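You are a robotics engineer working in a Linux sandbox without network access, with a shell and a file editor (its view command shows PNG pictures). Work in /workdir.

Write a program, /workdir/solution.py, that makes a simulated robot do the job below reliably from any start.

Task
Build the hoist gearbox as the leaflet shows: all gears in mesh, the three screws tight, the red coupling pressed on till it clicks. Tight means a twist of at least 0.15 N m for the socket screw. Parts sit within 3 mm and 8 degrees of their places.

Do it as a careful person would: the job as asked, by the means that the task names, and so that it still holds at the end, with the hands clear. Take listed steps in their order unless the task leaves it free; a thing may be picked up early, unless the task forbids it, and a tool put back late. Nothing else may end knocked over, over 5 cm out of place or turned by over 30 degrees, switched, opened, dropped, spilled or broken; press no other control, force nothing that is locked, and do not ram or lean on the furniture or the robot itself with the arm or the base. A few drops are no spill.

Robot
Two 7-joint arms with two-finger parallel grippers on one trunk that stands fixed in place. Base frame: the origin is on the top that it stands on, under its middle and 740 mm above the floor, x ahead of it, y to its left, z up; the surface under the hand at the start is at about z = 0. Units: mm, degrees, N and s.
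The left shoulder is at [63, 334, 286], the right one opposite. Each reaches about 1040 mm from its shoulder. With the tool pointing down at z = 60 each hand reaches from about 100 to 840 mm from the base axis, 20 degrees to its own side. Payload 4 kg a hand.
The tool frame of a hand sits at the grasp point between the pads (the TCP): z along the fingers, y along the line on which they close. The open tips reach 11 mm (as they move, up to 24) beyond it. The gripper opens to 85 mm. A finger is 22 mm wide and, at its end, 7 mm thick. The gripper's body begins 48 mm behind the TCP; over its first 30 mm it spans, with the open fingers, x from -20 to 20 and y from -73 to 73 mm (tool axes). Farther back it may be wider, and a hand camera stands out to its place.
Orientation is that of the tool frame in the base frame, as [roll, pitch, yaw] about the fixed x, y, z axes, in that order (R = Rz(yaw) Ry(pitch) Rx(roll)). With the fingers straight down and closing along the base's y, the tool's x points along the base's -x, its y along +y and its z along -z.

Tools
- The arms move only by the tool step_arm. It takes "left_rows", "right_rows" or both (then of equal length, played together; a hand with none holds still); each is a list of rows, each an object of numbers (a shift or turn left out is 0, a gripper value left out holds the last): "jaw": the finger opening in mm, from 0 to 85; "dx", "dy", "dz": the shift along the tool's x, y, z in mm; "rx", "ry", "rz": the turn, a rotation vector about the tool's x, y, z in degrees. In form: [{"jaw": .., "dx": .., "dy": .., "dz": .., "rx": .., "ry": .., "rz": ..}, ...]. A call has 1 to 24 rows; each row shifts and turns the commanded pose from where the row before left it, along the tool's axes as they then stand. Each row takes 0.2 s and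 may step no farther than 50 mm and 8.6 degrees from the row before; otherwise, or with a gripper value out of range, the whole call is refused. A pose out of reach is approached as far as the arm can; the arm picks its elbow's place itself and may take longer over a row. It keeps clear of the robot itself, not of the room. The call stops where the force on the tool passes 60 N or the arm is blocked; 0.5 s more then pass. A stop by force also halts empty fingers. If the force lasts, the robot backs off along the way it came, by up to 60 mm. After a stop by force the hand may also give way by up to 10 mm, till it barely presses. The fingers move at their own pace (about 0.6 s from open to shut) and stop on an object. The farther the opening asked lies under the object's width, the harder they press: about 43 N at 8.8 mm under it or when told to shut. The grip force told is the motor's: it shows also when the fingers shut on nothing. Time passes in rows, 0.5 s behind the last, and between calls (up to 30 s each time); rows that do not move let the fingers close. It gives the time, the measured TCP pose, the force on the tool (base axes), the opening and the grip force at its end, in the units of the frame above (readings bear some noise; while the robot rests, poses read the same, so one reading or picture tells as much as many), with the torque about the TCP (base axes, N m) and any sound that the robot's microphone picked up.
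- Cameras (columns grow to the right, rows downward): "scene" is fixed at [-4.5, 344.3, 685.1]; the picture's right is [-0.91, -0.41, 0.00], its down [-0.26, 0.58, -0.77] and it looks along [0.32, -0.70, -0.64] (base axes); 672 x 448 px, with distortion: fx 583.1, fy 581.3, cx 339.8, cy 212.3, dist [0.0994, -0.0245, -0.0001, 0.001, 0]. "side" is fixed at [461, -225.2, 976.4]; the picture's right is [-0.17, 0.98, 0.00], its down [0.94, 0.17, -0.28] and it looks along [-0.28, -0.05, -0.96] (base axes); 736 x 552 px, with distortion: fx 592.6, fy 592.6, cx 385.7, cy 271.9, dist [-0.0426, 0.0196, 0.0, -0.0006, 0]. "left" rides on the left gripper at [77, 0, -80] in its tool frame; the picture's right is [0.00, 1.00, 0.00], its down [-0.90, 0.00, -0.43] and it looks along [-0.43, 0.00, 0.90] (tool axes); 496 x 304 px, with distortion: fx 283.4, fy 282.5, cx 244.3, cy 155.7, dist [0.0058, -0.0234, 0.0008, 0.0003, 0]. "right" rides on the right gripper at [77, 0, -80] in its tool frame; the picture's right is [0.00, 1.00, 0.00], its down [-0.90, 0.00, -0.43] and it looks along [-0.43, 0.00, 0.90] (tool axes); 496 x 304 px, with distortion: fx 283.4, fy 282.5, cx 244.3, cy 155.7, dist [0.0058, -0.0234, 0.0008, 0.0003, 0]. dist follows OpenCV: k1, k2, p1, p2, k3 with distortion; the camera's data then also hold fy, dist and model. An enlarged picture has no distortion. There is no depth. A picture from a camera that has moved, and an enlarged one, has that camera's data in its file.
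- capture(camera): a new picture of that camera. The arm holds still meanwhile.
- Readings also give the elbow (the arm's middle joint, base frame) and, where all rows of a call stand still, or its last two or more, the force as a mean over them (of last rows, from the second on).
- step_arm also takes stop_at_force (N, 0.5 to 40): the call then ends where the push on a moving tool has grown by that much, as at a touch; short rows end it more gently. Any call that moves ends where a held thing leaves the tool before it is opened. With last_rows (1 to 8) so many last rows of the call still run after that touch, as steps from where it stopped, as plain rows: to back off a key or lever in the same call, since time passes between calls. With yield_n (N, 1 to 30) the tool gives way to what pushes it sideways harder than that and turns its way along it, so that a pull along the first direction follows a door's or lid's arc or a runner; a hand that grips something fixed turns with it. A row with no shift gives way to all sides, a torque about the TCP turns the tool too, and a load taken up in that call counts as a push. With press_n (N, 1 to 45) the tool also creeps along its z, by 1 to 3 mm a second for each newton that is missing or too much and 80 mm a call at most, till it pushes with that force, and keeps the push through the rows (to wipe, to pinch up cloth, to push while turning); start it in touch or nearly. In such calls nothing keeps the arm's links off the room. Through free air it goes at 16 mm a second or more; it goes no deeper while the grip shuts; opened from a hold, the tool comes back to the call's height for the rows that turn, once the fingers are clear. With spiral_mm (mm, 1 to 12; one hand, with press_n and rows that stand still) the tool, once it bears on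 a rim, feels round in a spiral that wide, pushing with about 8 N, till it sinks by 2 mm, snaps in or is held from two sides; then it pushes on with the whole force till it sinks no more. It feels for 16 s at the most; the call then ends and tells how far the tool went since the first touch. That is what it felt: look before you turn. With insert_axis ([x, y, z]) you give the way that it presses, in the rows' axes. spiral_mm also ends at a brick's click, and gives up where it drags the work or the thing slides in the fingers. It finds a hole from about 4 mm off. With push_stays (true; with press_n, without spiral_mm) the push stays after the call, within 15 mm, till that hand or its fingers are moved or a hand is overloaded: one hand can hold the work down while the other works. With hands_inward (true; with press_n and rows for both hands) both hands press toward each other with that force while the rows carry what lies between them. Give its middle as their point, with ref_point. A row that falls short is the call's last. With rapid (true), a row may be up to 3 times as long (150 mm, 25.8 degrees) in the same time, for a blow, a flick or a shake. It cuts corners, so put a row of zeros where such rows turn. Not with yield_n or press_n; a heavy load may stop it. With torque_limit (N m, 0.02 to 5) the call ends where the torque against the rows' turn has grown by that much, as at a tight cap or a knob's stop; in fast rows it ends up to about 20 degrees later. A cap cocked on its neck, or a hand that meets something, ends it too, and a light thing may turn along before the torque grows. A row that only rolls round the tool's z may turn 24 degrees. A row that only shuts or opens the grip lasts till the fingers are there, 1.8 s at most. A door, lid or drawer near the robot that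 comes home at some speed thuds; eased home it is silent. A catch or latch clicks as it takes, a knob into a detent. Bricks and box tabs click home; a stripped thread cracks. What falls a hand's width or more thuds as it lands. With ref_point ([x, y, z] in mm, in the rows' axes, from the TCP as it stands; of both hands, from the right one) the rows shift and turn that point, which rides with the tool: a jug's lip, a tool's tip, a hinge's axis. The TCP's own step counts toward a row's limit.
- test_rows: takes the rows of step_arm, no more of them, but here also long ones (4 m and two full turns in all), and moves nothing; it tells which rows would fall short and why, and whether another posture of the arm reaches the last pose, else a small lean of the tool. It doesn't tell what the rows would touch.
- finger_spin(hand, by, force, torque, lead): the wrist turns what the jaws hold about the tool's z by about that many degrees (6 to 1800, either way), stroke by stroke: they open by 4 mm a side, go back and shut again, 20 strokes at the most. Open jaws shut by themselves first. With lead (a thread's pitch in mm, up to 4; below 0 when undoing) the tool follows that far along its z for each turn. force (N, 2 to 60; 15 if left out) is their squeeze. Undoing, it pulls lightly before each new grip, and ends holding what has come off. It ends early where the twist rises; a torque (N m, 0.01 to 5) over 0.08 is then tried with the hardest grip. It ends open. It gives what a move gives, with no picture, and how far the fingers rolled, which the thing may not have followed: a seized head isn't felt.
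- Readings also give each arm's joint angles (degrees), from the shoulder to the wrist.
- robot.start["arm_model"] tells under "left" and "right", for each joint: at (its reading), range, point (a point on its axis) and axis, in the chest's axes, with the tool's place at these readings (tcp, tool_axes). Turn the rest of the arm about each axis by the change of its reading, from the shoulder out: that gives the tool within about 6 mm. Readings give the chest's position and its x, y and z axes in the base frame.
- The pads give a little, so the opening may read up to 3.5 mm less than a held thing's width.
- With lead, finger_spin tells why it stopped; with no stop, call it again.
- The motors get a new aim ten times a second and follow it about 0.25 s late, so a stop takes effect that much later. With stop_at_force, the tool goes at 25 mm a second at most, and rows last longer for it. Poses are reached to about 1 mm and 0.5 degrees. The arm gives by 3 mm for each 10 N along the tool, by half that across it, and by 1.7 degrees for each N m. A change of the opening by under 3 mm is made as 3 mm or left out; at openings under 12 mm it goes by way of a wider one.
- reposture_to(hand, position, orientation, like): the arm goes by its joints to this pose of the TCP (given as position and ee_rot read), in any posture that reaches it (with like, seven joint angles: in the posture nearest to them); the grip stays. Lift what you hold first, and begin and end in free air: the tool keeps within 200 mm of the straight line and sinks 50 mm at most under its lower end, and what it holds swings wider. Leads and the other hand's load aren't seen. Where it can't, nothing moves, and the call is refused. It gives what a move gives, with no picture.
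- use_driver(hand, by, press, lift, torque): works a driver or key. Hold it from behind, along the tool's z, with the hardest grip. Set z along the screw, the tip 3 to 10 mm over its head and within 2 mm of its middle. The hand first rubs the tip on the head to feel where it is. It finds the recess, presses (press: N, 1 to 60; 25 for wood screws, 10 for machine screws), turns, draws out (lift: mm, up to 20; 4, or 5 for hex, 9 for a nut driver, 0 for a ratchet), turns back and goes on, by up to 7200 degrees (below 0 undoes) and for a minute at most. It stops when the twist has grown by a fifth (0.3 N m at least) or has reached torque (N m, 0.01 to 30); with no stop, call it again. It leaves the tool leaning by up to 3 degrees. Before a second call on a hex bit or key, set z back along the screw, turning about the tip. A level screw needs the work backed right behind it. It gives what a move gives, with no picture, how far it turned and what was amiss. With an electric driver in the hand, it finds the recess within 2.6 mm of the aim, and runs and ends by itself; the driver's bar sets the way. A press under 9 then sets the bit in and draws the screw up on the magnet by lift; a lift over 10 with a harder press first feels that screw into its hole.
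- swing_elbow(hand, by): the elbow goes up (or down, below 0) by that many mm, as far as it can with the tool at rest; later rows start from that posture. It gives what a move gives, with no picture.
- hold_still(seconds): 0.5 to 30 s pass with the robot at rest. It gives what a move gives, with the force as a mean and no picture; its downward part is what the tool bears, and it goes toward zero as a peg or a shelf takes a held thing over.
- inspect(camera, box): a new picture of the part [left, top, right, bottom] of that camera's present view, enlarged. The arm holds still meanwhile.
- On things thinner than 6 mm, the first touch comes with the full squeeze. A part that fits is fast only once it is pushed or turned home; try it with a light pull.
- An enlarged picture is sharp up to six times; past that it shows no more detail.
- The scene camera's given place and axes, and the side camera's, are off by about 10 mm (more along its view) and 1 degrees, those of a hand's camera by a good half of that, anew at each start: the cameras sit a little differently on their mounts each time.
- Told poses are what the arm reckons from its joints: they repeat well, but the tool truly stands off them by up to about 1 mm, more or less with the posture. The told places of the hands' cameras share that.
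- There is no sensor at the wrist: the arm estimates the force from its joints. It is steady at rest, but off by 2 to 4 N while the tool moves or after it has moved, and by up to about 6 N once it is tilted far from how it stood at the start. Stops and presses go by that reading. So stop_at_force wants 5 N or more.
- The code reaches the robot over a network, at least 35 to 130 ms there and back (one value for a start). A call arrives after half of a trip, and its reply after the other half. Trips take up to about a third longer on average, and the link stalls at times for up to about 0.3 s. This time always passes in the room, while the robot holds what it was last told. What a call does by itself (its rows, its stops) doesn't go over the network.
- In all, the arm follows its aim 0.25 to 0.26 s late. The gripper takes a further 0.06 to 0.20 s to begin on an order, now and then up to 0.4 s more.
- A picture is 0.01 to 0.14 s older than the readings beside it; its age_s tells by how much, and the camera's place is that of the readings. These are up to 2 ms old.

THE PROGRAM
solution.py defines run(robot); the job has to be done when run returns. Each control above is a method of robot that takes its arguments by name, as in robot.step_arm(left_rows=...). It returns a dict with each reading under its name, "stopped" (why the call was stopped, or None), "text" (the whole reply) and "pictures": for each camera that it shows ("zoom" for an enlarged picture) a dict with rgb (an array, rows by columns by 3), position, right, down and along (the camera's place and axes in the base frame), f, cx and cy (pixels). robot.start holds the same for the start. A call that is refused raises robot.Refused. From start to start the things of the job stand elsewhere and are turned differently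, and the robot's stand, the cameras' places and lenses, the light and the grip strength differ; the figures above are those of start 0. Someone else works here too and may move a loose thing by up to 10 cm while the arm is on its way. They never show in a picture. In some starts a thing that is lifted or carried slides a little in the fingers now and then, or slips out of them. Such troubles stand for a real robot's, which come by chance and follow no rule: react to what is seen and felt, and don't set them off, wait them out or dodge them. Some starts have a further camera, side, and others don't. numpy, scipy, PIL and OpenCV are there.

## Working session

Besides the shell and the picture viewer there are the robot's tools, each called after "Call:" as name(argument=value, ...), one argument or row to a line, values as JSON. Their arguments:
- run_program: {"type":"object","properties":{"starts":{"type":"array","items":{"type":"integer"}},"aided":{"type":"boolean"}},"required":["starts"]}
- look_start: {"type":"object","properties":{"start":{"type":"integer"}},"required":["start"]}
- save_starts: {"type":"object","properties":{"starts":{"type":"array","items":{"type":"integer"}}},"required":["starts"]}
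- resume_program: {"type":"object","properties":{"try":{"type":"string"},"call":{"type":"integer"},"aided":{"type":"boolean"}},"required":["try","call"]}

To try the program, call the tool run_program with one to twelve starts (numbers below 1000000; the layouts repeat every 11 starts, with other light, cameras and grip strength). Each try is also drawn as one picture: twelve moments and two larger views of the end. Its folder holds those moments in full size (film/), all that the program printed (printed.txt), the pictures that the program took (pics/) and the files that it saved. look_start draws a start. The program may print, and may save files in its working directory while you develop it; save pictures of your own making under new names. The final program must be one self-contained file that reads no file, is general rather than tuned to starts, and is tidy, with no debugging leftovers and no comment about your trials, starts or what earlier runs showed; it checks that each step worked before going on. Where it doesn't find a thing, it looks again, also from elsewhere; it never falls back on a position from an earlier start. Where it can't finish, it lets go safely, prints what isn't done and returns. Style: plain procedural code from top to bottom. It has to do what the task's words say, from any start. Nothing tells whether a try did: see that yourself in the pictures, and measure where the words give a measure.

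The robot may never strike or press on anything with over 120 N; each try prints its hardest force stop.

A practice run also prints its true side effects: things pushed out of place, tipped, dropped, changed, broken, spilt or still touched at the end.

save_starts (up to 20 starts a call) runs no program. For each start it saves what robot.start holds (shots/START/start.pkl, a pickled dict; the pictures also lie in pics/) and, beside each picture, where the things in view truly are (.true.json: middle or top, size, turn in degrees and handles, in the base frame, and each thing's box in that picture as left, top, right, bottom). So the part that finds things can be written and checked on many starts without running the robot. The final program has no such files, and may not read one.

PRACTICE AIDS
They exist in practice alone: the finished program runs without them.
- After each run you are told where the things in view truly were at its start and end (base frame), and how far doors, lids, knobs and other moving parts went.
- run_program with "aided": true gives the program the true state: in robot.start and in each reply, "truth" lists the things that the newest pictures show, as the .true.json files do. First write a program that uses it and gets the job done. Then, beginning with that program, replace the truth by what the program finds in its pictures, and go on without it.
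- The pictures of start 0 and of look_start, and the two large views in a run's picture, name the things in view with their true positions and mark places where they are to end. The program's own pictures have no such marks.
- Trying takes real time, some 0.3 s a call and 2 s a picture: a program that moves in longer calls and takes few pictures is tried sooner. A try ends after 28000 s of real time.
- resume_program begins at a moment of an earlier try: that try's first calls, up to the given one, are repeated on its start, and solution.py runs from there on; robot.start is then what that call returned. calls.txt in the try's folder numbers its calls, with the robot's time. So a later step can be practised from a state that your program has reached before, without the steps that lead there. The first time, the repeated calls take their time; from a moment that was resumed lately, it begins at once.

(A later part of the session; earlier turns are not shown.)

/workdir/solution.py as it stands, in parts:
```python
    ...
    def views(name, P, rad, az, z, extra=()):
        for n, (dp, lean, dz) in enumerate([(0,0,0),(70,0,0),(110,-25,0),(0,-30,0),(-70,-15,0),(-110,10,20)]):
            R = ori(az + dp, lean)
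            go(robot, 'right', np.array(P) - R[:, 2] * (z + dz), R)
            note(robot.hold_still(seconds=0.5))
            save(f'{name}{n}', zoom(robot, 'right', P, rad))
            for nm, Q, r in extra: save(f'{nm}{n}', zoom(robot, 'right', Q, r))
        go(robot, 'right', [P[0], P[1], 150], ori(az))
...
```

View /workdir/v/a.png

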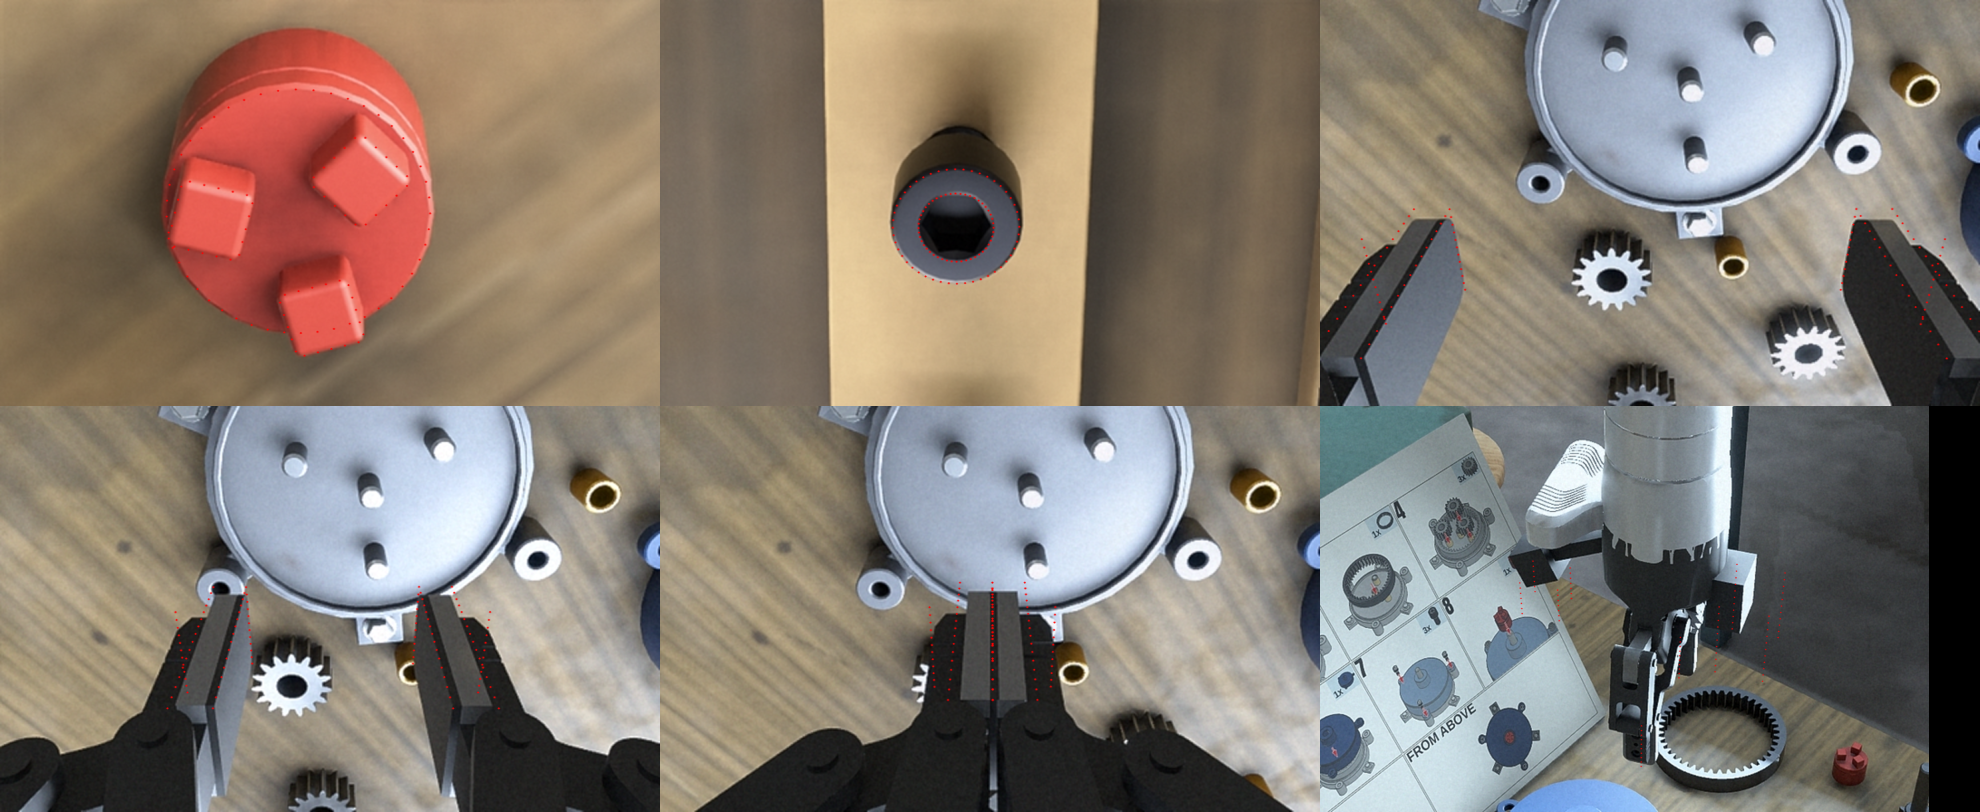

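```bash
cd /workdir; mkdir -p src; cat > src/a_shapes.py <<'EOF'
"""Builds the hoist gearbox with the right arm and its hand camera. Units: mm, degrees, N."""
import itertools

import cv2
import numpy as np
from scipy.spatial.transform import Rotation

UP = np.array([0.0, 0.0, 1.0])
LEVEL = np.eye(3)
S = {}  # what is known so far: readings, camera correction, housing, parts


class Failed(Exception):
    """A step that could not be done."""


# ---------------------------------------------------------------- geometry

def turn(vector):
    return Rotation.from_rotvec(vector, degrees=True).as_matrix()


def turn_of(R):
    return Rotation.from_matrix(R).as_rotvec(degrees=True)


def yawed(angle):
    return turn(UP * angle)


def heading(angle):
    return np.array([np.cos(np.radians(angle)), np.sin(np.radians(angle)), 0.0])


def bearing(v):
    return np.degrees(np.arctan2(v[1], v[0]))


def wrap(angle, period=360.0):
    return (angle + period / 2) % period - period / 2


def flat(v):
    return np.hypot(v[..., 0], v[..., 1])


def tilt(R):
    return np.degrees(np.arccos(np.clip(R[2, 2], -1, 1)))


# ---------------------------------------------------------------- shapes of the parts
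# An outline is an array of rows [point, tangent] in a part's frame, whose origin is the middle of its foot.

def circle(radius, z, middle=(0, 0, 0)):
    a = np.linspace(0, 2 * np.pi, int(16 + 2 * radius), endpoint=False)
    return np.stack([middle[0] + radius * np.cos(a), middle[1] + radius * np.sin(a), z + 0 * a,
                     -np.sin(a), np.cos(a), 0 * a], 1)


def line(a, b, count):
    a, b = np.array(a, float), np.array(b, float)
    points = a + (b - a) * (np.arange(count)[:, None] + 0.5) / count
    return np.hstack([points, np.tile((b - a) / np.linalg.norm(b - a), (count, 1))])


def moved(outline, p, R):
    return np.hstack([outline[:, :3] @ R.T + p, outline[:, 3:] @ R.T])


def repeated(outline, count, start=0.0):
    return np.vstack([moved(outline, 0, yawed(start + 360 * i / count)) for i in range(count)])


def chain(corners, z, count):
    return np.vstack([line((*a, z), (*b, z), count) for a, b in zip(corners, corners[1:])])


def teeth(count, z, flank):
    """A gear's top outline; flank lists (radius, half thickness) from a tooth's root to its tip."""
    corners = [(r, -w) for r, w in flank] + flank[::-1]
    corners.append((yawed(360 / count) @ [flank[0][0], -flank[0][1], 0])[:2])
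    return repeated(chain(corners, z, 1), count)


def circles(profile, middle=(0, 0, 0)):
    return np.vstack([circle(radius, z, middle) for radius, z in profile])


PIN_CIRCLE, SCREW_CIRCLE = 33.75, 82.9
FLOOR, PIN_TOP, LUG_TOP, THREAD_PITCH = 16.0, 33.2, 32.0, 1.25
PIN = circles([(3.8, PIN_TOP), (5.0, 32.0)])
BOSS = circles([(4.05, 23.1), (4.95, 24.0), (10.2, 24.0), (11.0, 23.1)], (SCREW_CIRCLE, 0, 0))
LUG = circles([(4.5, 15.1), (5.4, 16.0), (10.2, 16.0), (11.0, 15.2)], (SCREW_CIRCLE, 0, 0))
LIP = circles([(64.1, 21.0), (66.0, 20.8)])
DOG = chain([(5.6, -4), (13.6, -4), (13.6, 4), (5.6, 4), (5.6, -4)], 28.6, 4)

# rounds: the solid cylinders (radius, from z, to z) that hide edges and show side lines.
# pitch: the turn after which the part looks the same; 360 stands for a round part.
KINDS = {
    'housing': dict(edges=np.vstack([PIN, repeated(moved(PIN, [PIN_CIRCLE, 0, 0], LEVEL), 3), repeated(BOSS, 3, 60)]),
                    rounds=[], pitch=120, radius=72, height=34),
    'bush': dict(edges=circles([(8.0, 15.4), (7.15, 16.3), (6.1, 16.3), (5.25, 15.4), (8.0, 0.8)]),
                 rounds=[(8.0, 0.8, 15.4)], pitch=360, radius=8, height=16.3),
    'ring': dict(edges=np.vstack([teeth(42, 18, [(55.74, 2.75), (53.07, 1.72), (50.6, 0.84)]), circle(62.25, 18)]),
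                 rounds=[], pitch=360 / 42, radius=62.3, height=18),
    'planet': dict(edges=np.vstack([teeth(15, 16, [(15.75, 2.0), (18.4, 1.75), (21.1, 0.72)]), circle(8.15, 16)]),
                   rounds=[], pitch=24, radius=21.1, height=16),
    'sun': dict(edges=np.vstack([teeth(12, 16, [(12.04, 2.0), (14.75, 1.73), (17.3, 0.74)]),
                                 circles([(5.8, 76.2), (7.0, 75.0), (10.3, 24.2), (11.5, 22.9)])]),
                rounds=[(7.0, 24.2, 75.0), (11.5, 16.0, 22.9)], pitch=30, radius=17.3, height=76.2),
    'cover': dict(edges=np.vstack([circles([(7.5, 53.3), (8.4, 54.2), (18.2, 54.2), (19.1, 53.3), (70.3, 32.0)]),
                                   repeated(LUG, 3)]),
                  rounds=[(19.1, 32.0, 53.3), (70.8, 0.0, 31.2)], pitch=120, radius=71, height=54.2),
    'screw': dict(edges=circles([(6.25, 24.0), (3.7, 24.1), (6.5, 16.2)]),
                  rounds=[(6.5, 16.2, 23.6), (3.9, 0.5, 16.0)], pitch=360, radius=6.5, height=24),
    'coupling': dict(edges=np.vstack([circles([(14.6, 21.1), (15.0, 20.4), (15.0, 0.7)]), repeated(DOG, 3)]),
                     rounds=[(15.0, 0.7, 20.4)], pitch=120, radius=15, height=29),
}


EOF
cat > src/b_motion.py <<'EOF'
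# ---------------------------------------------------------------- moving the arm
# side: the bearing of the hand camera from the tool. lean: the tool's tilt about the jaws' closing line,
# above 0 with the camera on top.

WRIST_LENGTH, ELBOW_FOLD = 309.0, 250.0  # TCP to wrist; the least distance of wrist and shoulder


def hand_axes(side, lean=0.0):
    return yawed(side) @ turn([0, -lean, 0]) @ np.diag([1.0, -1.0, -1.0])


def side_of(R):
    return bearing(R[:, 1]) + 90


def tool(hand='right'):
    reading = S['reading']
    return (np.array(reading[hand + '_position'], float),
            Rotation.from_euler('xyz', reading[hand + '_ee_rot'], degrees=True).as_matrix())


def azimuth(p):
    return bearing(p - S['shoulder'])


def wrist_room(p, R):
    """How much farther the wrist is from the shoulder than the folded elbow allows."""
    return np.linalg.norm(p - WRIST_LENGTH * R[:, 2] - S['shoulder']) - ELBOW_FOLD


def rows_along(start, poses):
    rows = []
    for (p0, R0), (p1, R1) in zip([start] + poses, poses):
        step = np.r_[R0.T @ (p1 - p0), turn_of(R0.T @ R1)]
        rows.append(dict(zip(('dx', 'dy', 'dz', 'rx', 'ry', 'rz'), map(float, step))))
    return rows


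def between(start, end, step, angle=8.0):
    (p0, R0), (p1, R1) = start, end
    rotation = turn_of(R1 @ R0.T)
    count = max(1, int(np.ceil(max(np.linalg.norm(p1 - p0) / step, np.linalg.norm(rotation) / angle))))
    return [(p0 + (p1 - p0) * t, turn(rotation * t) @ R0) for t in np.arange(1, count + 1) / count]


def play(robot, poses, jaws=None, **options):
    """Runs the right hand through the poses. Gives why it was stopped, or None."""
    rows = rows_along(S['aim'], poses)
    for row, jaw in zip(rows, jaws or []):
        row['jaw'] = float(jaw)
    for first in range(0, len(rows), 24):
        S['reading'] = robot.step_arm(right_rows=rows[first:first + 24], **options)
        S['aim'] = poses[:first + 24][-1]
        S['heard'] += S['reading']['text'].count('click')
        if S['reading']['stopped'] or 'press_n' in options:
            S['aim'] = tool()
        if S['reading']['stopped']:
            return S['reading']['stopped']
    return None


def move(robot, p, R=None, step=25.0, **options):
    return play(robot, between(S['aim'], (p, S['aim'][1] if R is None else R), step), **options)


def set_jaws(robot, opening):
    play(robot, [S['aim']], [opening])
    return S['reading']['right_opening']


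def swing(start, end, step):
    """Poses that lead round the arm's base, so that neither the elbow nor the last joint meets its limit."""
    ends = []
    for p, R in (start, end):
        twist = wrap(side_of(R) - azimuth(p))
        ends.append(np.r_[flat(p - S['shoulder']), azimuth(p), p[2], twist, turn_of(hand_axes(side_of(R)).T @ R)])
    last_joint = S['reading']['right_joint angles'][6]
    ends[0][3] = last_joint + wrap(ends[0][3] - last_joint)
    span = np.abs(ends[1] - ends[0])
    length = np.linalg.norm([span[0], np.radians(span[1]) * max(ends[0][0], ends[1][0]), span[2]])
    angle = np.hypot((ends[1] - ends[0])[[1, 3]].sum(), np.linalg.norm(span[4:]))
    count = max(1, int(np.ceil(max(length / step, angle / 7.5))))
    poses = [start]
    for t in np.arange(1, count) / count:
        radius, around, z, twist, *tilted = ends[0] + (ends[1] - ends[0]) * t
        p, R = S['shoulder'] * [1, 1, 0] + radius * heading(around) + z * UP, hand_axes(around + twist) @ turn(tilted)
        while wrist_room(p, R) < 0:
            p = p + 2 * heading(around)
        poses += between(poses[-1], (p, R), 48, 8.4)
    return (poses + between(poses[-1], end, 48, 8.4))[1:]


def settle(robot, p, R, within=0.35, tries=4):
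    """Takes up the joints' play until the measured pose is the wanted one."""
    for _ in range(tries):
        p_now, R_now = tool()
        if flat(p - p_now) < within and abs(p[2] - p_now[2]) < 1 and np.linalg.norm(turn_of(R @ R_now.T)) < within:
            return
        move(robot, S['aim'][0] + 0.8 * (p - p_now), turn(0.8 * turn_of(R @ R_now.T)) @ S['aim'][1])


def park_left_arm(robot):
    p, R = tool('left')
    shoulder = np.array(robot.start['arm_model']['left']['point'][0]) * [1, 1, 0]
    around = bearing(p - shoulder)
    poses = [(p, R)]
    for t in np.linspace(0.25, 1, 4):
        goal = shoulder + 330 * heading(around + (30 - around) * t) + 390 * UP
        poses += between(poses[-1], (goal, yawed((30 - around) * t) @ R), 45)
    rows = rows_along(poses[0], poses[1:])
    for first in range(0, len(rows), 24):
        S['reading'] = robot.step_arm(left_rows=rows[first:first + 24])


EOF
cat > src/c_vision.py <<'EOF'
# ---------------------------------------------------------------- seeing
# A view is an enlarged picture of the hand camera with its corrected place (eye) and axes.

def finger_tip(opening):
    """How far the finger tips reach beyond the TCP."""
    return 20.0 - 57 + np.sqrt(57 ** 2 - (opening / 2 - 5.5) ** 2)


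def place_camera(view):
    view['eye'] = view['told_eye'] + view['told_axes'] @ S['mount'][:3]
    view['axes'] = view['told_axes'] @ turn(S['mount'][3:])


def project(view, points):
    d = (points - view['eye']) @ view['axes']
    return d[..., :2] / np.maximum(d[..., 2:], 1.0) * view['f'] + view['centre']


def pixels_per_mm(view, p):
    return view['f'] / max((p - view['eye']) @ view['axes'][:, 2], 50.0)


def sample(image, uv):
    uv = np.clip(uv, -9000, 9000).astype(np.float32)
    return cv2.remap(image, uv[..., 0], uv[..., 1], cv2.INTER_LINEAR)


def look(robot, point=None, radius=None):
    """A view of the ball round the point, or else of all that the hand camera sees."""
    p, R = tool()
    lens = S['lens']
    size = np.array(lens['size'], float)
    box = np.r_[0, 0, size]
    if point is not None:
        wide = dict(lens, told_eye=p + R @ lens['offset'], told_axes=R @ lens['axes'])
        place_camera(wide)
        half = size * np.clip(radius * pixels_per_mm(wide, point) / size[1], 1 / 12, 1 / 2)
        middle = np.clip(project(wide, point), half, size - half)
        box = np.r_[middle - half, middle + half]
    picture = robot.inspect(camera='right', box=[int(round(b)) for b in box])['pictures']['zoom']
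    view = dict(rgb=np.asarray(picture['rgb']), f=picture['f'], centre=np.array([picture['cx'], picture['cy']]),
                told_eye=np.array(picture['position'], float), told_axes=camera_axes(picture),
                tool=(p, R), opening=S['reading']['right_opening'])
    prepare(view)
    return view


def camera_axes(picture):
    return Rotation.from_matrix(np.stack([picture['right'], picture['down'], picture['along']], 1)).as_matrix()


def prepare(view):
    """Adds the corrected camera, the picture's gradients and the mask of what the fingers leave free."""
    place_camera(view)
    view['image'] = np.sqrt(view['rgb'].astype(np.float32) / 255 + 0.01)
    view['gradient'] = np.dstack(gradients(view['image'], max(0.8, view['f'] / 1000)))
    free = np.ones(view['rgb'].shape[:2], np.uint8)
    (p, R), half, tip = view['tool'], view['opening'] / 2, finger_tip(view['opening'])
    for sign, (thick, low, high) in itertools.product((-1, 1), ((8, 0.5, -38), (14, -12, -38), (40, -34, -55))):
        corners = np.array(list(itertools.product((-11.5, 11.5), (sign * half, sign * (half + thick)),
                                                  (tip + low, tip + high))))
        cv2.fillConvexPoly(free, cv2.convexHull(project(view, corners @ R.T + p).round().astype(np.int32)), 0)
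    view['free'] = cv2.erode(free, np.ones((5, 5)), borderValue=0).astype(np.float32)


def gradients(image, blur):
    smooth = cv2.GaussianBlur(image, (0, 0), blur)
    return cv2.Sobel(smooth, -1, 1, 0) / 8, cv2.Sobel(smooth, -1, 0, 1) / 8


def visible_edges(view, shape, p, R):
    """The shape's outline in the base frame, with its cylinders' side lines and without what they hide."""
    eye = R.T @ (view['eye'] - p)
    outline = [shape['edges']]
    for radius, low, high in shape['rounds']:
        if flat(eye) > 1.5 * radius and high - low > 7:
            for sign in (-1, 1):
                foot = radius * heading(bearing(eye) + sign * np.degrees(np.arccos(radius / flat(eye))))
                outline.append(line(foot + low * UP, foot + high * UP, int(3 + (high - low) / 3)))
    outline = np.vstack(outline)
    rays = eye - outline[:, :3]
    shown = np.ones(len(outline), bool)
    for radius, low, high in shape['rounds']:
        limits = np.sort((np.array([[low + 0.05], [high - 0.05]]) - outline[:, 2]) / rays[:, 2], 0).clip(0, 1)
        nearest = np.clip(-(outline[:, :2] * rays[:, :2]).sum(1) / flat(rays) ** 2, *limits)
        shown &= (limits[1] <= limits[0]) | (flat(outline[:, :3] + nearest[:, None] * rays) > radius - 0.1)
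    return moved(outline[shown], p, R)


def scan(view, outline, p, R, span, res, yaws):
    """Scores the outline (part frame) at each yaw, shifted in steps of res up to span in the part's own plane."""
    pad = int(flat(outline).max() / res) + 2
    half = int(span / res) + pad
    size = (2 * half + 1,) * 2
    image = cv2.GaussianBlur(view['image'], (0, 0), max(0.1, 0.4 * res * pixels_per_mm(view, p)))
    lens = np.array([[view['f'], 0, view['centre'][0]], [0, view['f'], view['centre'][1]], [0, 0, 1]])
    scores = np.zeros((len(yaws), *size), np.float32)
    layers = np.round(outline[:, 2] / (2 * res))
    for layer in np.unique(layers):
        part = outline[layers == layer]
        corner = p + R @ [-half * res, -half * res, part[:, 2].mean()] - view['eye']
        plane = lens @ view['axes'].T @ np.stack([R[:, 0] * res, R[:, 1] * res, corner], 1)
        warped, free = (cv2.warpPerspective(im, plane, size, flags=cv2.INTER_LINEAR | cv2.WARP_INVERSE_MAP)
                        for im in (image, view['free']))
        gx, gy = gradients(warped, 0.6)
        weight = cv2.erode(free, np.ones((3, 3))) / ((gx * gx + gy * gy).sum(2) + 0.02 ** 2)
        fields = (gx * gx - gy * gy).sum(2) * weight, (2 * gx * gy).sum(2) * weight
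        for score, yaw in zip(scores, yaws):
            turned = moved(part, 0, yawed(yaw))
            columns, rows = np.round(turned[:, :2].T / res + pad).astype(int)
            for field, wanted in zip(fields, (turned[:, 4] ** 2 - turned[:, 3] ** 2, -2 * turned[:, 3] * turned[:, 4])):
                kernel = np.zeros((2 * pad + 1,) * 2, np.float32)
                np.add.at(kernel, (rows, columns), wanted)
                score += cv2.filter2D(field, -1, kernel, borderType=cv2.BORDER_CONSTANT)
    return scores[:, pad:-pad, pad:-pad] / len(outline)


def search(view, outline, p, R, span, res, yaws, count=1, apart=10.0):
    """The best few poses of a scan, each as (score, position, axes)."""
    scores = scan(view, outline, p, R, span, res, yaws)
    best, middle = scores.max(0), scores.shape[1] // 2
    found = []
    for _ in range(count):
        row, column = np.unravel_index(best.argmax(), best.shape)
        found.append((best[row, column], p + R @ [(column - middle) * res, (row - middle) * res, 0],
                      R @ yawed(yaws[scores[:, row, column].argmax()])))
        cv2.circle(best, (int(column), int(row)), int(apart / res), -1, -1)
    return found


def match(view, outline, reach):
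    """Looks across each outline point, up to reach mm, for an edge that runs along it."""
    uv = project(view, outline[:, :3])
    along = project(view, outline[:, :3] + 0.1 * outline[:, 3:]) - uv
    normal = along[:, ::-1] * [1, -1] / (np.linalg.norm(along, axis=1, keepdims=True) + 1e-9)
    limit = max(1.2, reach * pixels_per_mm(view, outline[:, :3].mean(0)))
    offsets = np.linspace(-limit, limit, 25)
    g = sample(view['gradient'], uv[:, None] + offsets[:, None] * normal[:, None])
    across = np.linalg.norm(g[..., :3] * normal[:, :1, None] + g[..., 3:] * normal[:, 1:, None], axis=2)
    peaks = (across[:, 1:-1] >= across[:, :-2]) & (across[:, 1:-1] > across[:, 2:])
    peaks &= across[:, 1:-1] > np.maximum(0.008, 0.88 * np.linalg.norm(g, axis=2)[:, 1:-1])
    merit = peaks * np.sqrt(across[:, 1:-1]) * np.exp(-(offsets[1:-1] / limit) ** 2)
    shown = sample(view['free'], uv[None])[0] > 0.5
    hit = shown & (merit.max(1) > 0)
    return shown, hit, uv + offsets[1:-1][merit.argmax(1), None] * normal, normal


def misfit(view, points, targets, normals):
    """The points' distances in pixels from their edges, and how these change with the points."""
    uv = project(view, points)
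    depth = (points - view['eye']) @ view['axes'][:, 2:]
    slope = np.c_[normals * view['f'], -(normals * (uv - view['centre'])).sum(1)] / depth
    return ((uv - targets) * normals).sum(1), slope @ view['axes'].T


def robust_step(errors, jacobian, drift, slack, width):
    """A Gauss-Newton step with outliers weighted down; slack says how far each unknown may drift."""
    weights = 1 / (1 + (errors / width) ** 2)
    stiffness = 1 / (np.asarray(slack, float) + 1e-4) ** 2
    return -np.linalg.solve((jacobian.T * weights) @ jacobian + np.diag(stiffness),
                            jacobian.T @ (weights * errors) + stiffness * drift)


def fit(views, shape, p, R, slack, reaches=(1.2, 0.7, 0.45, 0.3)):
    """Refines a pose on the views' edges; slack is for shifts along and turns about the base axes."""
    p0, R0 = p, R
    for reach in reaches:
        pairs = []
        for view in views:
            outline = visible_edges(view, shape, p, R)
            _, hit, targets, normals = match(view, outline, reach)
            pairs.append((view, (outline[hit, :3] - p) @ R, targets[hit], normals[hit]))
        width = max(0.5, 0.4 * reach * pixels_per_mm(views[0], p))
        for _ in range(4):
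            errors, jacobian = [], []
            for view, points, targets, normals in pairs:
                error, slope = misfit(view, points @ R.T + p, targets, normals)
                errors.append(error)
                jacobian.append(np.c_[slope, np.radians(np.cross(points @ R.T, slope))])
            step = robust_step(np.concatenate(errors), np.vstack(jacobian), np.r_[p - p0, turn_of(R @ R0.T)],
                               slack, width)
            p, R = p + step[:3], turn(step[3:]) @ R
    return agreement(views, shape, p, R), p, R


def agreement(views, shape, p, R):
    """The share of the shape's edges that the views bear out; it is low too if little of the shape shows."""
    hits = shown = total = 0
    for view in views:
        outline = visible_edges(view, shape, p, R)
        in_view, hit, _, _ = match(view, outline, 0.25)
        hits, shown, total = hits + hit.sum(), shown + in_view.sum(), total + len(outline)
    return hits / max(shown, 0.5 * total)


def yaws_of(shape, res):
    if shape['pitch'] == 360:
        return [0.0]
    count = int(np.ceil(np.radians(shape['pitch']) * flat(shape['edges']).max() / (1.5 * res)))
    return list(np.linspace(-shape['pitch'] / 2, shape['pitch'] / 2, count, endpoint=False))


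EOF
cat > dev/hooks.py <<'EOF'
# ---- development hooks
import pickle as _pk, time as _time
_look = look
_N = [0]
def look(robot, point=None, radius=None):
    v = _look(robot, point, radius)
    _pk.dump({k: v[k] for k in ('rgb', 'f', 'centre', 'told_eye', 'told_axes', 'tool', 'opening')} | dict(mount=S['mount'].copy(), point=point), open(f'v{_N[0]:03d}.pkl', 'wb'))
    v['n'] = _N[0]; _N[0] += 1
    return v
EOF
cat > dev/t_survey.py <<'EOF'
def begin(robot):
    S.clear()
    S.update(reading=robot.start, heard=0, mount=np.zeros(6))
    S['shoulder'] = (np.array(robot.start['arm_model']['right']['point'][0]) * [1, 1, 0] + robot.start['chest position'])
    S['aim'] = p, R = tool()
    c = robot.start['pictures']['right']
    S['lens'] = dict(f=c['f'], centre=np.array([c['cx'], c['cy']]), size=c['rgb'].shape[1::-1], offset=R.T @ (c['position'] - p), axes=R.T @ camera_axes(c))
def go(robot, p, R):
    s = play(robot, swing(S['aim'], (p, R), 45))
    e = np.linalg.norm(tool()[0] - p)
    if s or e > 1.5: print('go', p.round(), s, e, S['reading']['right_joint angles'])
def run(robot):
    begin(robot)
    park_left_arm(robot)
    print(S['reading']['left_position'], S['reading']['left_joint angles'])
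    base = S['shoulder'] * [1, 1, 0]
    go(robot, base + 330 * heading(-45) + 300 * UP, hand_axes(-45, 12))
    for radius, z, lean, arounds in ((360, 240, 12, (-45, -5, 35, 70)), (190, 190, 0, (95, 45, -10, -65))):
        for a in arounds:
            go(robot, base + radius * heading(a) + z * UP, hand_axes(a, lean))
            look(robot)
    H = np.array([255, -90, 24.]); a = azimuth(H)
    for twist, lean, d in ((0, 0, 150), (100, 0, 100), (50, -25, 100), (-50, 20, 110), (-100, 0, 100), (0, 0, 70)):
        R = hand_axes(a + twist, lean)
        go(robot, H - d * R[:, 2], R)
        look(robot, H, 88); look(robot, H, 45)
    if robot.start['time_s'] == 0 and abs(robot.start['left_position'][0] - 539.7) < .05:
        P = np.array([255 - 45, -90, 60.])
        for jaw in (0, 16, 42):
            go(robot, P + 20 * UP, hand_axes(90 if jaw else 0)); set_jaws(robot, jaw); move(robot, P - 15 * UP)
            s = move(robot, P - 35 * UP, step=2, stop_at_force=6)
            print(jaw, S['reading']['text'])
            play(robot, [S['aim']] * 3); print(tool()[0], S['reading']['right_wrist_force'])
            move(robot, S['aim'][0] + 10 * UP); print(tool()[0], S['reading']['right_wrist_force'])
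EOF
cat src/a_shapes.py src/b_motion.py src/c_vision.py dev/hooks.py dev/t_survey.py > solution.py
```

```text
(no output)
```

Call:
run_program(
  starts=[0],
)

```text
start 0: the program ran to its end; ended at 72 s after 54 calls; force stops 0; side effects: none; picture: runs/008_start0/film.png
truly, at the start (base frame, mm): bronze bush middle [171.0, -205.0, 8.0], turned -59.0 degrees; bronze bush middle [225.0, -207.0, 8.0], turned -126.0 degrees; bronze bush middle [214.0, -304.0, 8.0], turned -116.0 degrees; bronze bush middle [222.0, -260.0, 8.0], turned -102.0 degrees; planet gear middle [136.0, -145.0, 8.0], turned -75.0 degrees; planet gear middle [135.0, -263.0, 8.0], turned -94.0 degrees; planet gear middle [179.0, -367.0, 8.0], turned -65.0 degrees; sun gear shaft middle [210.0, -486.0, 38.0], turned -81.0 degrees; ring gear middle [371.0, -463.0, 9.0], turned -82.0 degrees; gearbox cover middle [384.0, -280.0, 27.0], turned -30.0 degrees; socket screw middle [395.0, -35.0, 22.0], turned -90.0 degrees; socket screw middle [395.0, -75.0, 22.0], turned -90.0 degrees; socket screw middle [395.0, -115.0, 22.0], turned -90.0 degrees; drive coupling middle [266.0, -501.0, 15.0], turned -87.0 degrees; leaflet middle [584.0, -215.0, 133.0], turned -90.0 degrees; hex key middle [455.0, -75.0, 13.0], turned -90.0 degrees
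truly, at the end (base frame, mm): bronze bush middle [171.0, -205.0, 8.0], turned -59.0 degrees; bronze bush middle [225.0, -207.0, 8.0], turned -126.0 degrees; bronze bush middle [214.0, -304.0, 8.0], turned -116.0 degrees; bronze bush middle [222.0, -260.0, 8.0], turned -102.0 degrees; planet gear middle [136.0, -145.0, 8.0], turned -75.0 degrees; planet gear middle [135.0, -263.0, 8.0], turned -94.0 degrees; planet gear middle [179.0, -367.0, 8.0], turned -65.0 degrees; sun gear shaft middle [210.0, -486.0, 38.0], turned -81.0 degrees; ring gear middle [371.0, -463.0, 9.0], turned -82.0 degrees; gearbox cover middle [384.0, -280.0, 27.0], turned -30.0 degrees; socket screw middle [395.0, -35.0, 22.0], turned -90.0 degrees; socket screw middle [395.0, -75.0, 22.0], turned -90.0 degrees; socket screw middle [395.0, -115.0, 22.0], turned -90.0 degrees; drive coupling middle [266.0, -501.0, 15.0], turned -87.0 degrees; hex key middle [455.0, -75.0, 13.0], turned -90.0 degrees; thrust washer middle [420.0, 145.0, 12.0], turned -90.0 degrees
opening: 0.0
right_gripper_force: 35.0
right_joint angles: [80.2, 31.0, 29.4, 137.4, -45.6, 20.8, -10.5]
right_elbow: [102.9, -115.1, 645.2]
right joints allow a turn about the tool's z of: [190.0, -310.0]
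chest position: [-0.0, 0.2, 285.8]
chest axes: [[1.0, 0.0, 0.0], [0.0, 1.0, 0.0], [0.0, 0.0, 1.0]]
stopped in row 5 (right hand): the force on the tool changed by as much as was asked; the commanded pose now lies on the row's line, as far along as the tool got
[208.  -88.8  39.9] [-2.0, 0.2, 0.6]
[208.2 -88.8  49.9] [-0.8, 0.6, 0.3]
16 time_s: 63.3
left_position: [346.2, 495.6, 388.9]
left_ee_rot: [180.0, -0.2, -110.8]
left_wrist_force: [1.4, 0.8, 0.1]
left_torque: [-0.23, 0.11, 0.16]
left_opening: 85.3
left_gripper_force: 0.1
left_joint angles: [-3.7, 1.8, 28.0, 89.8, -1.0, 88.7, 142.5]
left_elbow: [76.0, 337.1, 706.2]
right_position: [209.8, -89.9, 40.1]
right_ee_rot: [179.9, -0.2, 89.9]
right_wrist_force: [-0.1, 0.5, 1.2]
right_torque: [-0.08, 0.17, 0.07]
right_opening: 15.9
right_gripper_force: 0.1
right_joint angles: [63.7, 28.9, 7.9, 136.9, -15.2, 14.8, 47.7]
right_elbow: [154.9, -150.0, 654.0]
right joints allow a turn about the tool's z of: [280.0, -220.0]
chest position: [-0.0, 0.2, 285.8]
chest axes: [[1.0, 0.0, 0.0], [0.0, 1.0, 0.0], [0.0, 0.0, 1.0]]
stopped in row 5 (right hand): the force on the tool changed by as much as was asked; the commanded pose now lies on the row's line, as far along as the tool got
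[209.9 -89.6  40.1] [-0.1, 0.7, 1.5]
[209.5 -90.1  50.2] [0.6, 1.4, -0.4]
42 time_s: 70.0
left_position: [346.2, 495.6, 388.9]
left_ee_rot: [180.0, -0.2, -110.8]
left_wrist_force: [1.5, 0.6, 0.1]
left_torque: [-0.19, 0.11, 0.17]
left_opening: 85.3
left_gripper_force: 0.1
left_joint angles: [-3.7, 1.8, 28.0, 89.8, -1.0, 88.7, 142.5]
left_elbow: [76.0, 336.9, 706.0]
right_position: [210.7, -89.4, 42.6]
right_ee_rot: [-179.9, 0.2, 89.8]
right_wrist_force: [-0.4, 0.8, 1.5]
right_torque: [-0.25, -0.12, 0.09]
right_opening: 42.1
right_gripper_force: 0.0
right_joint angles: [63.9, 28.6, 8.2, 136.2, -14.2, 16.1, 46.7]
right_elbow: [154.1, -151.0, 655.0]
right joints allow a turn about the tool's z of: [280.0, -220.0]
chest position: [-0.0, 0.2, 285.8]
chest axes: [[1.0, 0.0, 0.0], [0.0, 1.0, 0.0], [0.0, 0.0, 1.0]]
stopped in row 4 (right hand): the force on the tool changed by as much as was asked; the commanded pose now lies on the row's line, as far along as the tool got
[210.5 -89.4  42.7] [0.1, 1.2, 1.3]
[210.5 -90.5  52.1] [-0.7, 1.3, -0.5]
```

```bash
cd /workdir && ls && cat src/a_shapes.py && cat src/b_motion.py
```

```text
dev
pics
runs
shots
solution.py
src
start0
v
"""Builds the hoist gearbox with the right arm and its hand camera. Units: mm, degrees, N."""
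import itertools

import cv2
import numpy as np
from scipy.spatial.transform import Rotation

UP = np.array([0.0, 0.0, 1.0])
LEVEL = np.eye(3)
S = {}  # what is known so far: readings, camera correction, housing, parts


class Failed(Exception):
    """A step that could not be done."""


# ---------------------------------------------------------------- geometry

def turn(vector):
    return Rotation.from_rotvec(vector, degrees=True).as_matrix()


def turn_of(R):
    return Rotation.from_matrix(R).as_rotvec(degrees=True)


def yawed(angle):
    return turn(UP * angle)


def heading(angle):
    return np.array([np.cos(np.radians(angle)), np.sin(np.radians(angle)), 0.0])


def bearing(v):
    return np.degrees(np.arctan2(v[1], v[0]))


def wrap(angle, period=360.0):
    return (angle + period / 2) % period - period / 2


def flat(v):
    return np.hypot(v[..., 0], v[..., 1])


def tilt(R):
    return np.degrees(np.arccos(np.clip(R[2, 2], -1, 1)))


# ---------------------------------------------------------------- shapes of the parts
# An outline is an array of rows [point, tangent] in a part's frame, whose origin is the middle of its foot.

def circle(radius, z, middle=(0, 0, 0)):
    a = np.linspace(0, 2 * np.pi, int(16 + 2 * radius), endpoint=False)
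    return np.stack([middle[0] + radius * np.cos(a), middle[1] + radius * np.sin(a), z + 0 * a,
                     -np.sin(a), np.cos(a), 0 * a], 1)


def line(a, b, count):
    a, b = np.array(a, float), np.array(b, float)
    points = a + (b - a) * (np.arange(count)[:, None] + 0.5) / count
    return np.hstack([points, np.tile((b - a) / np.linalg.norm(b - a), (count, 1))])


def moved(outline, p, R):
    return np.hstack([outline[:, :3] @ R.T + p, outline[:, 3:] @ R.T])


def repeated(outline, count, start=0.0):
    return np.vstack([moved(outline, 0, yawed(start + 360 * i / count)) for i in range(count)])


def chain(corners, z, count):
    return np.vstack([line((*a, z), (*b, z), count) for a, b in zip(corners, corners[1:])])


def teeth(count, z, flank):
    """A gear's top outline; flank lists (radius, half thickness) from a tooth's root to its tip."""
    corners = [(r, -w) for r, w in flank] + flank[::-1]
    corners.append((yawed(360 / count) @ [flank[0][0], -flank[0][1], 0])[:2])
    return repeated(chain(corners, z, 1), count)


def circles(profile, middle=(0, 0, 0)):
    return np.vstack([circle(radius, z, middle) for radius, z in profile])


PIN_CIRCLE, SCREW_CIRCLE = 33.75, 82.9
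FLOOR, PIN_TOP, LUG_TOP, THREAD_PITCH = 16.0, 33.2, 32.0, 1.25
PIN = circles([(3.8, PIN_TOP), (5.0, 32.0)])
BOSS = circles([(4.05, 23.1), (4.95, 24.0), (10.2, 24.0), (11.0, 23.1)], (SCREW_CIRCLE, 0, 0))
LUG = circles([(4.5, 15.1), (5.4, 16.0), (10.2, 16.0), (11.0, 15.2)], (SCREW_CIRCLE, 0, 0))
LIP = circles([(64.1, 21.0), (66.0, 20.8)])
DOG = chain([(5.6, -4), (13.6, -4), (13.6, 4), (5.6, 4), (5.6, -4)], 28.6, 4)

# rounds: the solid cylinders (radius, from z, to z) that hide edges and show side lines.
# pitch: the turn after which the part looks the same; 360 stands for a round part.
KINDS = {
    'housing': dict(edges=np.vstack([PIN, repeated(moved(PIN, [PIN_CIRCLE, 0, 0], LEVEL), 3), repeated(BOSS, 3, 60)]),
                    rounds=[], pitch=120, radius=72, height=34),
    'bush': dict(edges=circles([(8.0, 15.4), (7.15, 16.3), (6.1, 16.3), (5.25, 15.4), (8.0, 0.8)]),
                 rounds=[(8.0, 0.8, 15.4)], pitch=360, radius=8, height=16.3),
    'ring': dict(edges=np.vstack([teeth(42, 18, [(55.74, 2.75), (53.07, 1.72), (50.6, 0.84)]), circle(62.25, 18)]),
                 rounds=[], pitch=360 / 42, radius=62.3, height=18),
    'planet': dict(edges=np.vstack([teeth(15, 16, [(15.75, 2.0), (18.4, 1.75), (21.1, 0.72)]), circle(8.15, 16)]),
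                   rounds=[], pitch=24, radius=21.1, height=16),
    'sun': dict(edges=np.vstack([teeth(12, 16, [(12.04, 2.0), (14.75, 1.73), (17.3, 0.74)]),
                                 circles([(5.8, 76.2), (7.0, 75.0), (10.3, 24.2), (11.5, 22.9)])]),
                rounds=[(7.0, 24.2, 75.0), (11.5, 16.0, 22.9)], pitch=30, radius=17.3, height=76.2),
    'cover': dict(edges=np.vstack([circles([(7.5, 53.3), (8.4, 54.2), (18.2, 54.2), (19.1, 53.3), (70.3, 32.0)]),
                                   repeated(LUG, 3)]),
                  rounds=[(19.1, 32.0, 53.3), (70.8, 0.0, 31.2)], pitch=120, radius=71, height=54.2),
    'screw': dict(edges=circles([(6.25, 24.0), (3.7, 24.1), (6.5, 16.2)]),
                  rounds=[(6.5, 16.2, 23.6), (3.9, 0.5, 16.0)], pitch=360, radius=6.5, height=24),
    'coupling': dict(edges=np.vstack([circles([(14.6, 21.1), (15.0, 20.4), (15.0, 0.7)]), repeated(DOG, 3)]),
                     rounds=[(15.0, 0.7, 20.4)], pitch=120, radius=15, height=29),
}


# ---------------------------------------------------------------- moving the arm
# side: the bearing of the hand camera from the tool. lean: the tool's tilt about the jaws' closing line,
# above 0 with the camera on top.

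WRIST_LENGTH, ELBOW_FOLD = 309.0, 250.0  # TCP to wrist; the least distance of wrist and shoulder


def hand_axes(side, lean=0.0):
    return yawed(side) @ turn([0, -lean, 0]) @ np.diag([1.0, -1.0, -1.0])


def side_of(R):
    return bearing(R[:, 1]) + 90


def tool(hand='right'):
    reading = S['reading']
    return (np.array(reading[hand + '_position'], float),
            Rotation.from_euler('xyz', reading[hand + '_ee_rot'], degrees=True).as_matrix())


def azimuth(p):
    return bearing(p - S['shoulder'])


def wrist_room(p, R):
    """How much farther the wrist is from the shoulder than the folded elbow allows."""
    return np.linalg.norm(p - WRIST_LENGTH * R[:, 2] - S['shoulder']) - ELBOW_FOLD


def rows_along(start, poses):
    rows = []
    for (p0, R0), (p1, R1) in zip([start] + poses, poses):
        step = np.r_[R0.T @ (p1 - p0), turn_of(R0.T @ R1)]
        rows.append(dict(zip(('dx', 'dy', 'dz', 'rx', 'ry', 'rz'), map(float, step))))
    return rows


def between(start, end, step, angle=8.0):
    (p0, R0), (p1, R1) = start, end
    rotation = turn_of(R1 @ R0.T)
    count = max(1, int(np.ceil(max(np.linalg.norm(p1 - p0) / step, np.linalg.norm(rotation) / angle))))
    return [(p0 + (p1 - p0) * t, turn(rotation * t) @ R0) for t in np.arange(1, count + 1) / count]


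def play(robot, poses, jaws=None, **options):
    """Runs the right hand through the poses. Gives why it was stopped, or None."""
    rows = rows_along(S['aim'], poses)
    for row, jaw in zip(rows, jaws or []):
        row['jaw'] = float(jaw)
    for first in range(0, len(rows), 24):
        S['reading'] = robot.step_arm(right_rows=rows[first:first + 24], **options)
        S['aim'] = poses[:first + 24][-1]
        S['heard'] += S['reading']['text'].count('click')
        if S['reading']['stopped'] or 'press_n' in options:
            S['aim'] = tool()
        if S['reading']['stopped']:
            return S['reading']['stopped']
    return None


def move(robot, p, R=None, step=25.0, **options):
    return play(robot, between(S['aim'], (p, S['aim'][1] if R is None else R), step), **options)


def set_jaws(robot, opening):
    play(robot, [S['aim']], [opening])
    return S['reading']['right_opening']


def swing(start, end, step):
    """Poses that lead round the arm's base, so that neither the elbow nor the last joint meets its limit."""
    ends = []
    for p, R in (start, end):
        twist = wrap(side_of(R) - azimuth(p))
        ends.append(np.r_[flat(p - S['shoulder']), azimuth(p), p[2], twist, turn_of(hand_axes(side_of(R)).T @ R)])
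    last_joint = S['reading']['right_joint angles'][6]
    ends[0][3] = last_joint + wrap(ends[0][3] - last_joint)
    span = np.abs(ends[1] - ends[0])
    length = np.linalg.norm([span[0], np.radians(span[1]) * max(ends[0][0], ends[1][0]), span[2]])
    angle = np.hypot((ends[1] - ends[0])[[1, 3]].sum(), np.linalg.norm(span[4:]))
    count = max(1, int(np.ceil(max(length / step, angle / 7.5))))
    poses = [start]
    for t in np.arange(1, count) / count:
        radius, around, z, twist, *tilted = ends[0] + (ends[1] - ends[0]) * t
        p, R = S['shoulder'] * [1, 1, 0] + radius * heading(around) + z * UP, hand_axes(around + twist) @ turn(tilted)
        while wrist_room(p, R) < 0:
            p = p + 2 * heading(around)
        poses += between(poses[-1], (p, R), 48, 8.4)
    return (poses + between(poses[-1], end, 48, 8.4))[1:]


def settle(robot, p, R, within=0.35, tries=4):
    """Takes up the joints' play until the measured pose is the wanted one."""
    for _ in range(tries):
        p_now, R_now = tool()
        if flat(p - p_now) < within and abs(p[2] - p_now[2]) < 1 and np.linalg.norm(turn_of(R @ R_now.T)) < within:
            return
        move(robot, S['aim'][0] + 0.8 * (p - p_now), turn(0.8 * turn_of(R @ R_now.T)) @ S['aim'][1])


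def park_left_arm(robot):
    p, R = tool('left')
    shoulder = np.array(robot.start['arm_model']['left']['point'][0]) * [1, 1, 0]
    around = bearing(p - shoulder)
    poses = [(p, R)]
    for t in np.linspace(0.25, 1, 4):
        goal = shoulder + 330 * heading(around + (30 - around) * t) + 390 * UP
        poses += between(poses[-1], (goal, yawed((30 - around) * t) @ R), 45)
    rows = rows_along(poses[0], poses[1:])
    for first in range(0, len(rows), 24):
        S['reading'] = robot.step_arm(left_rows=rows[first:first + 24])
```

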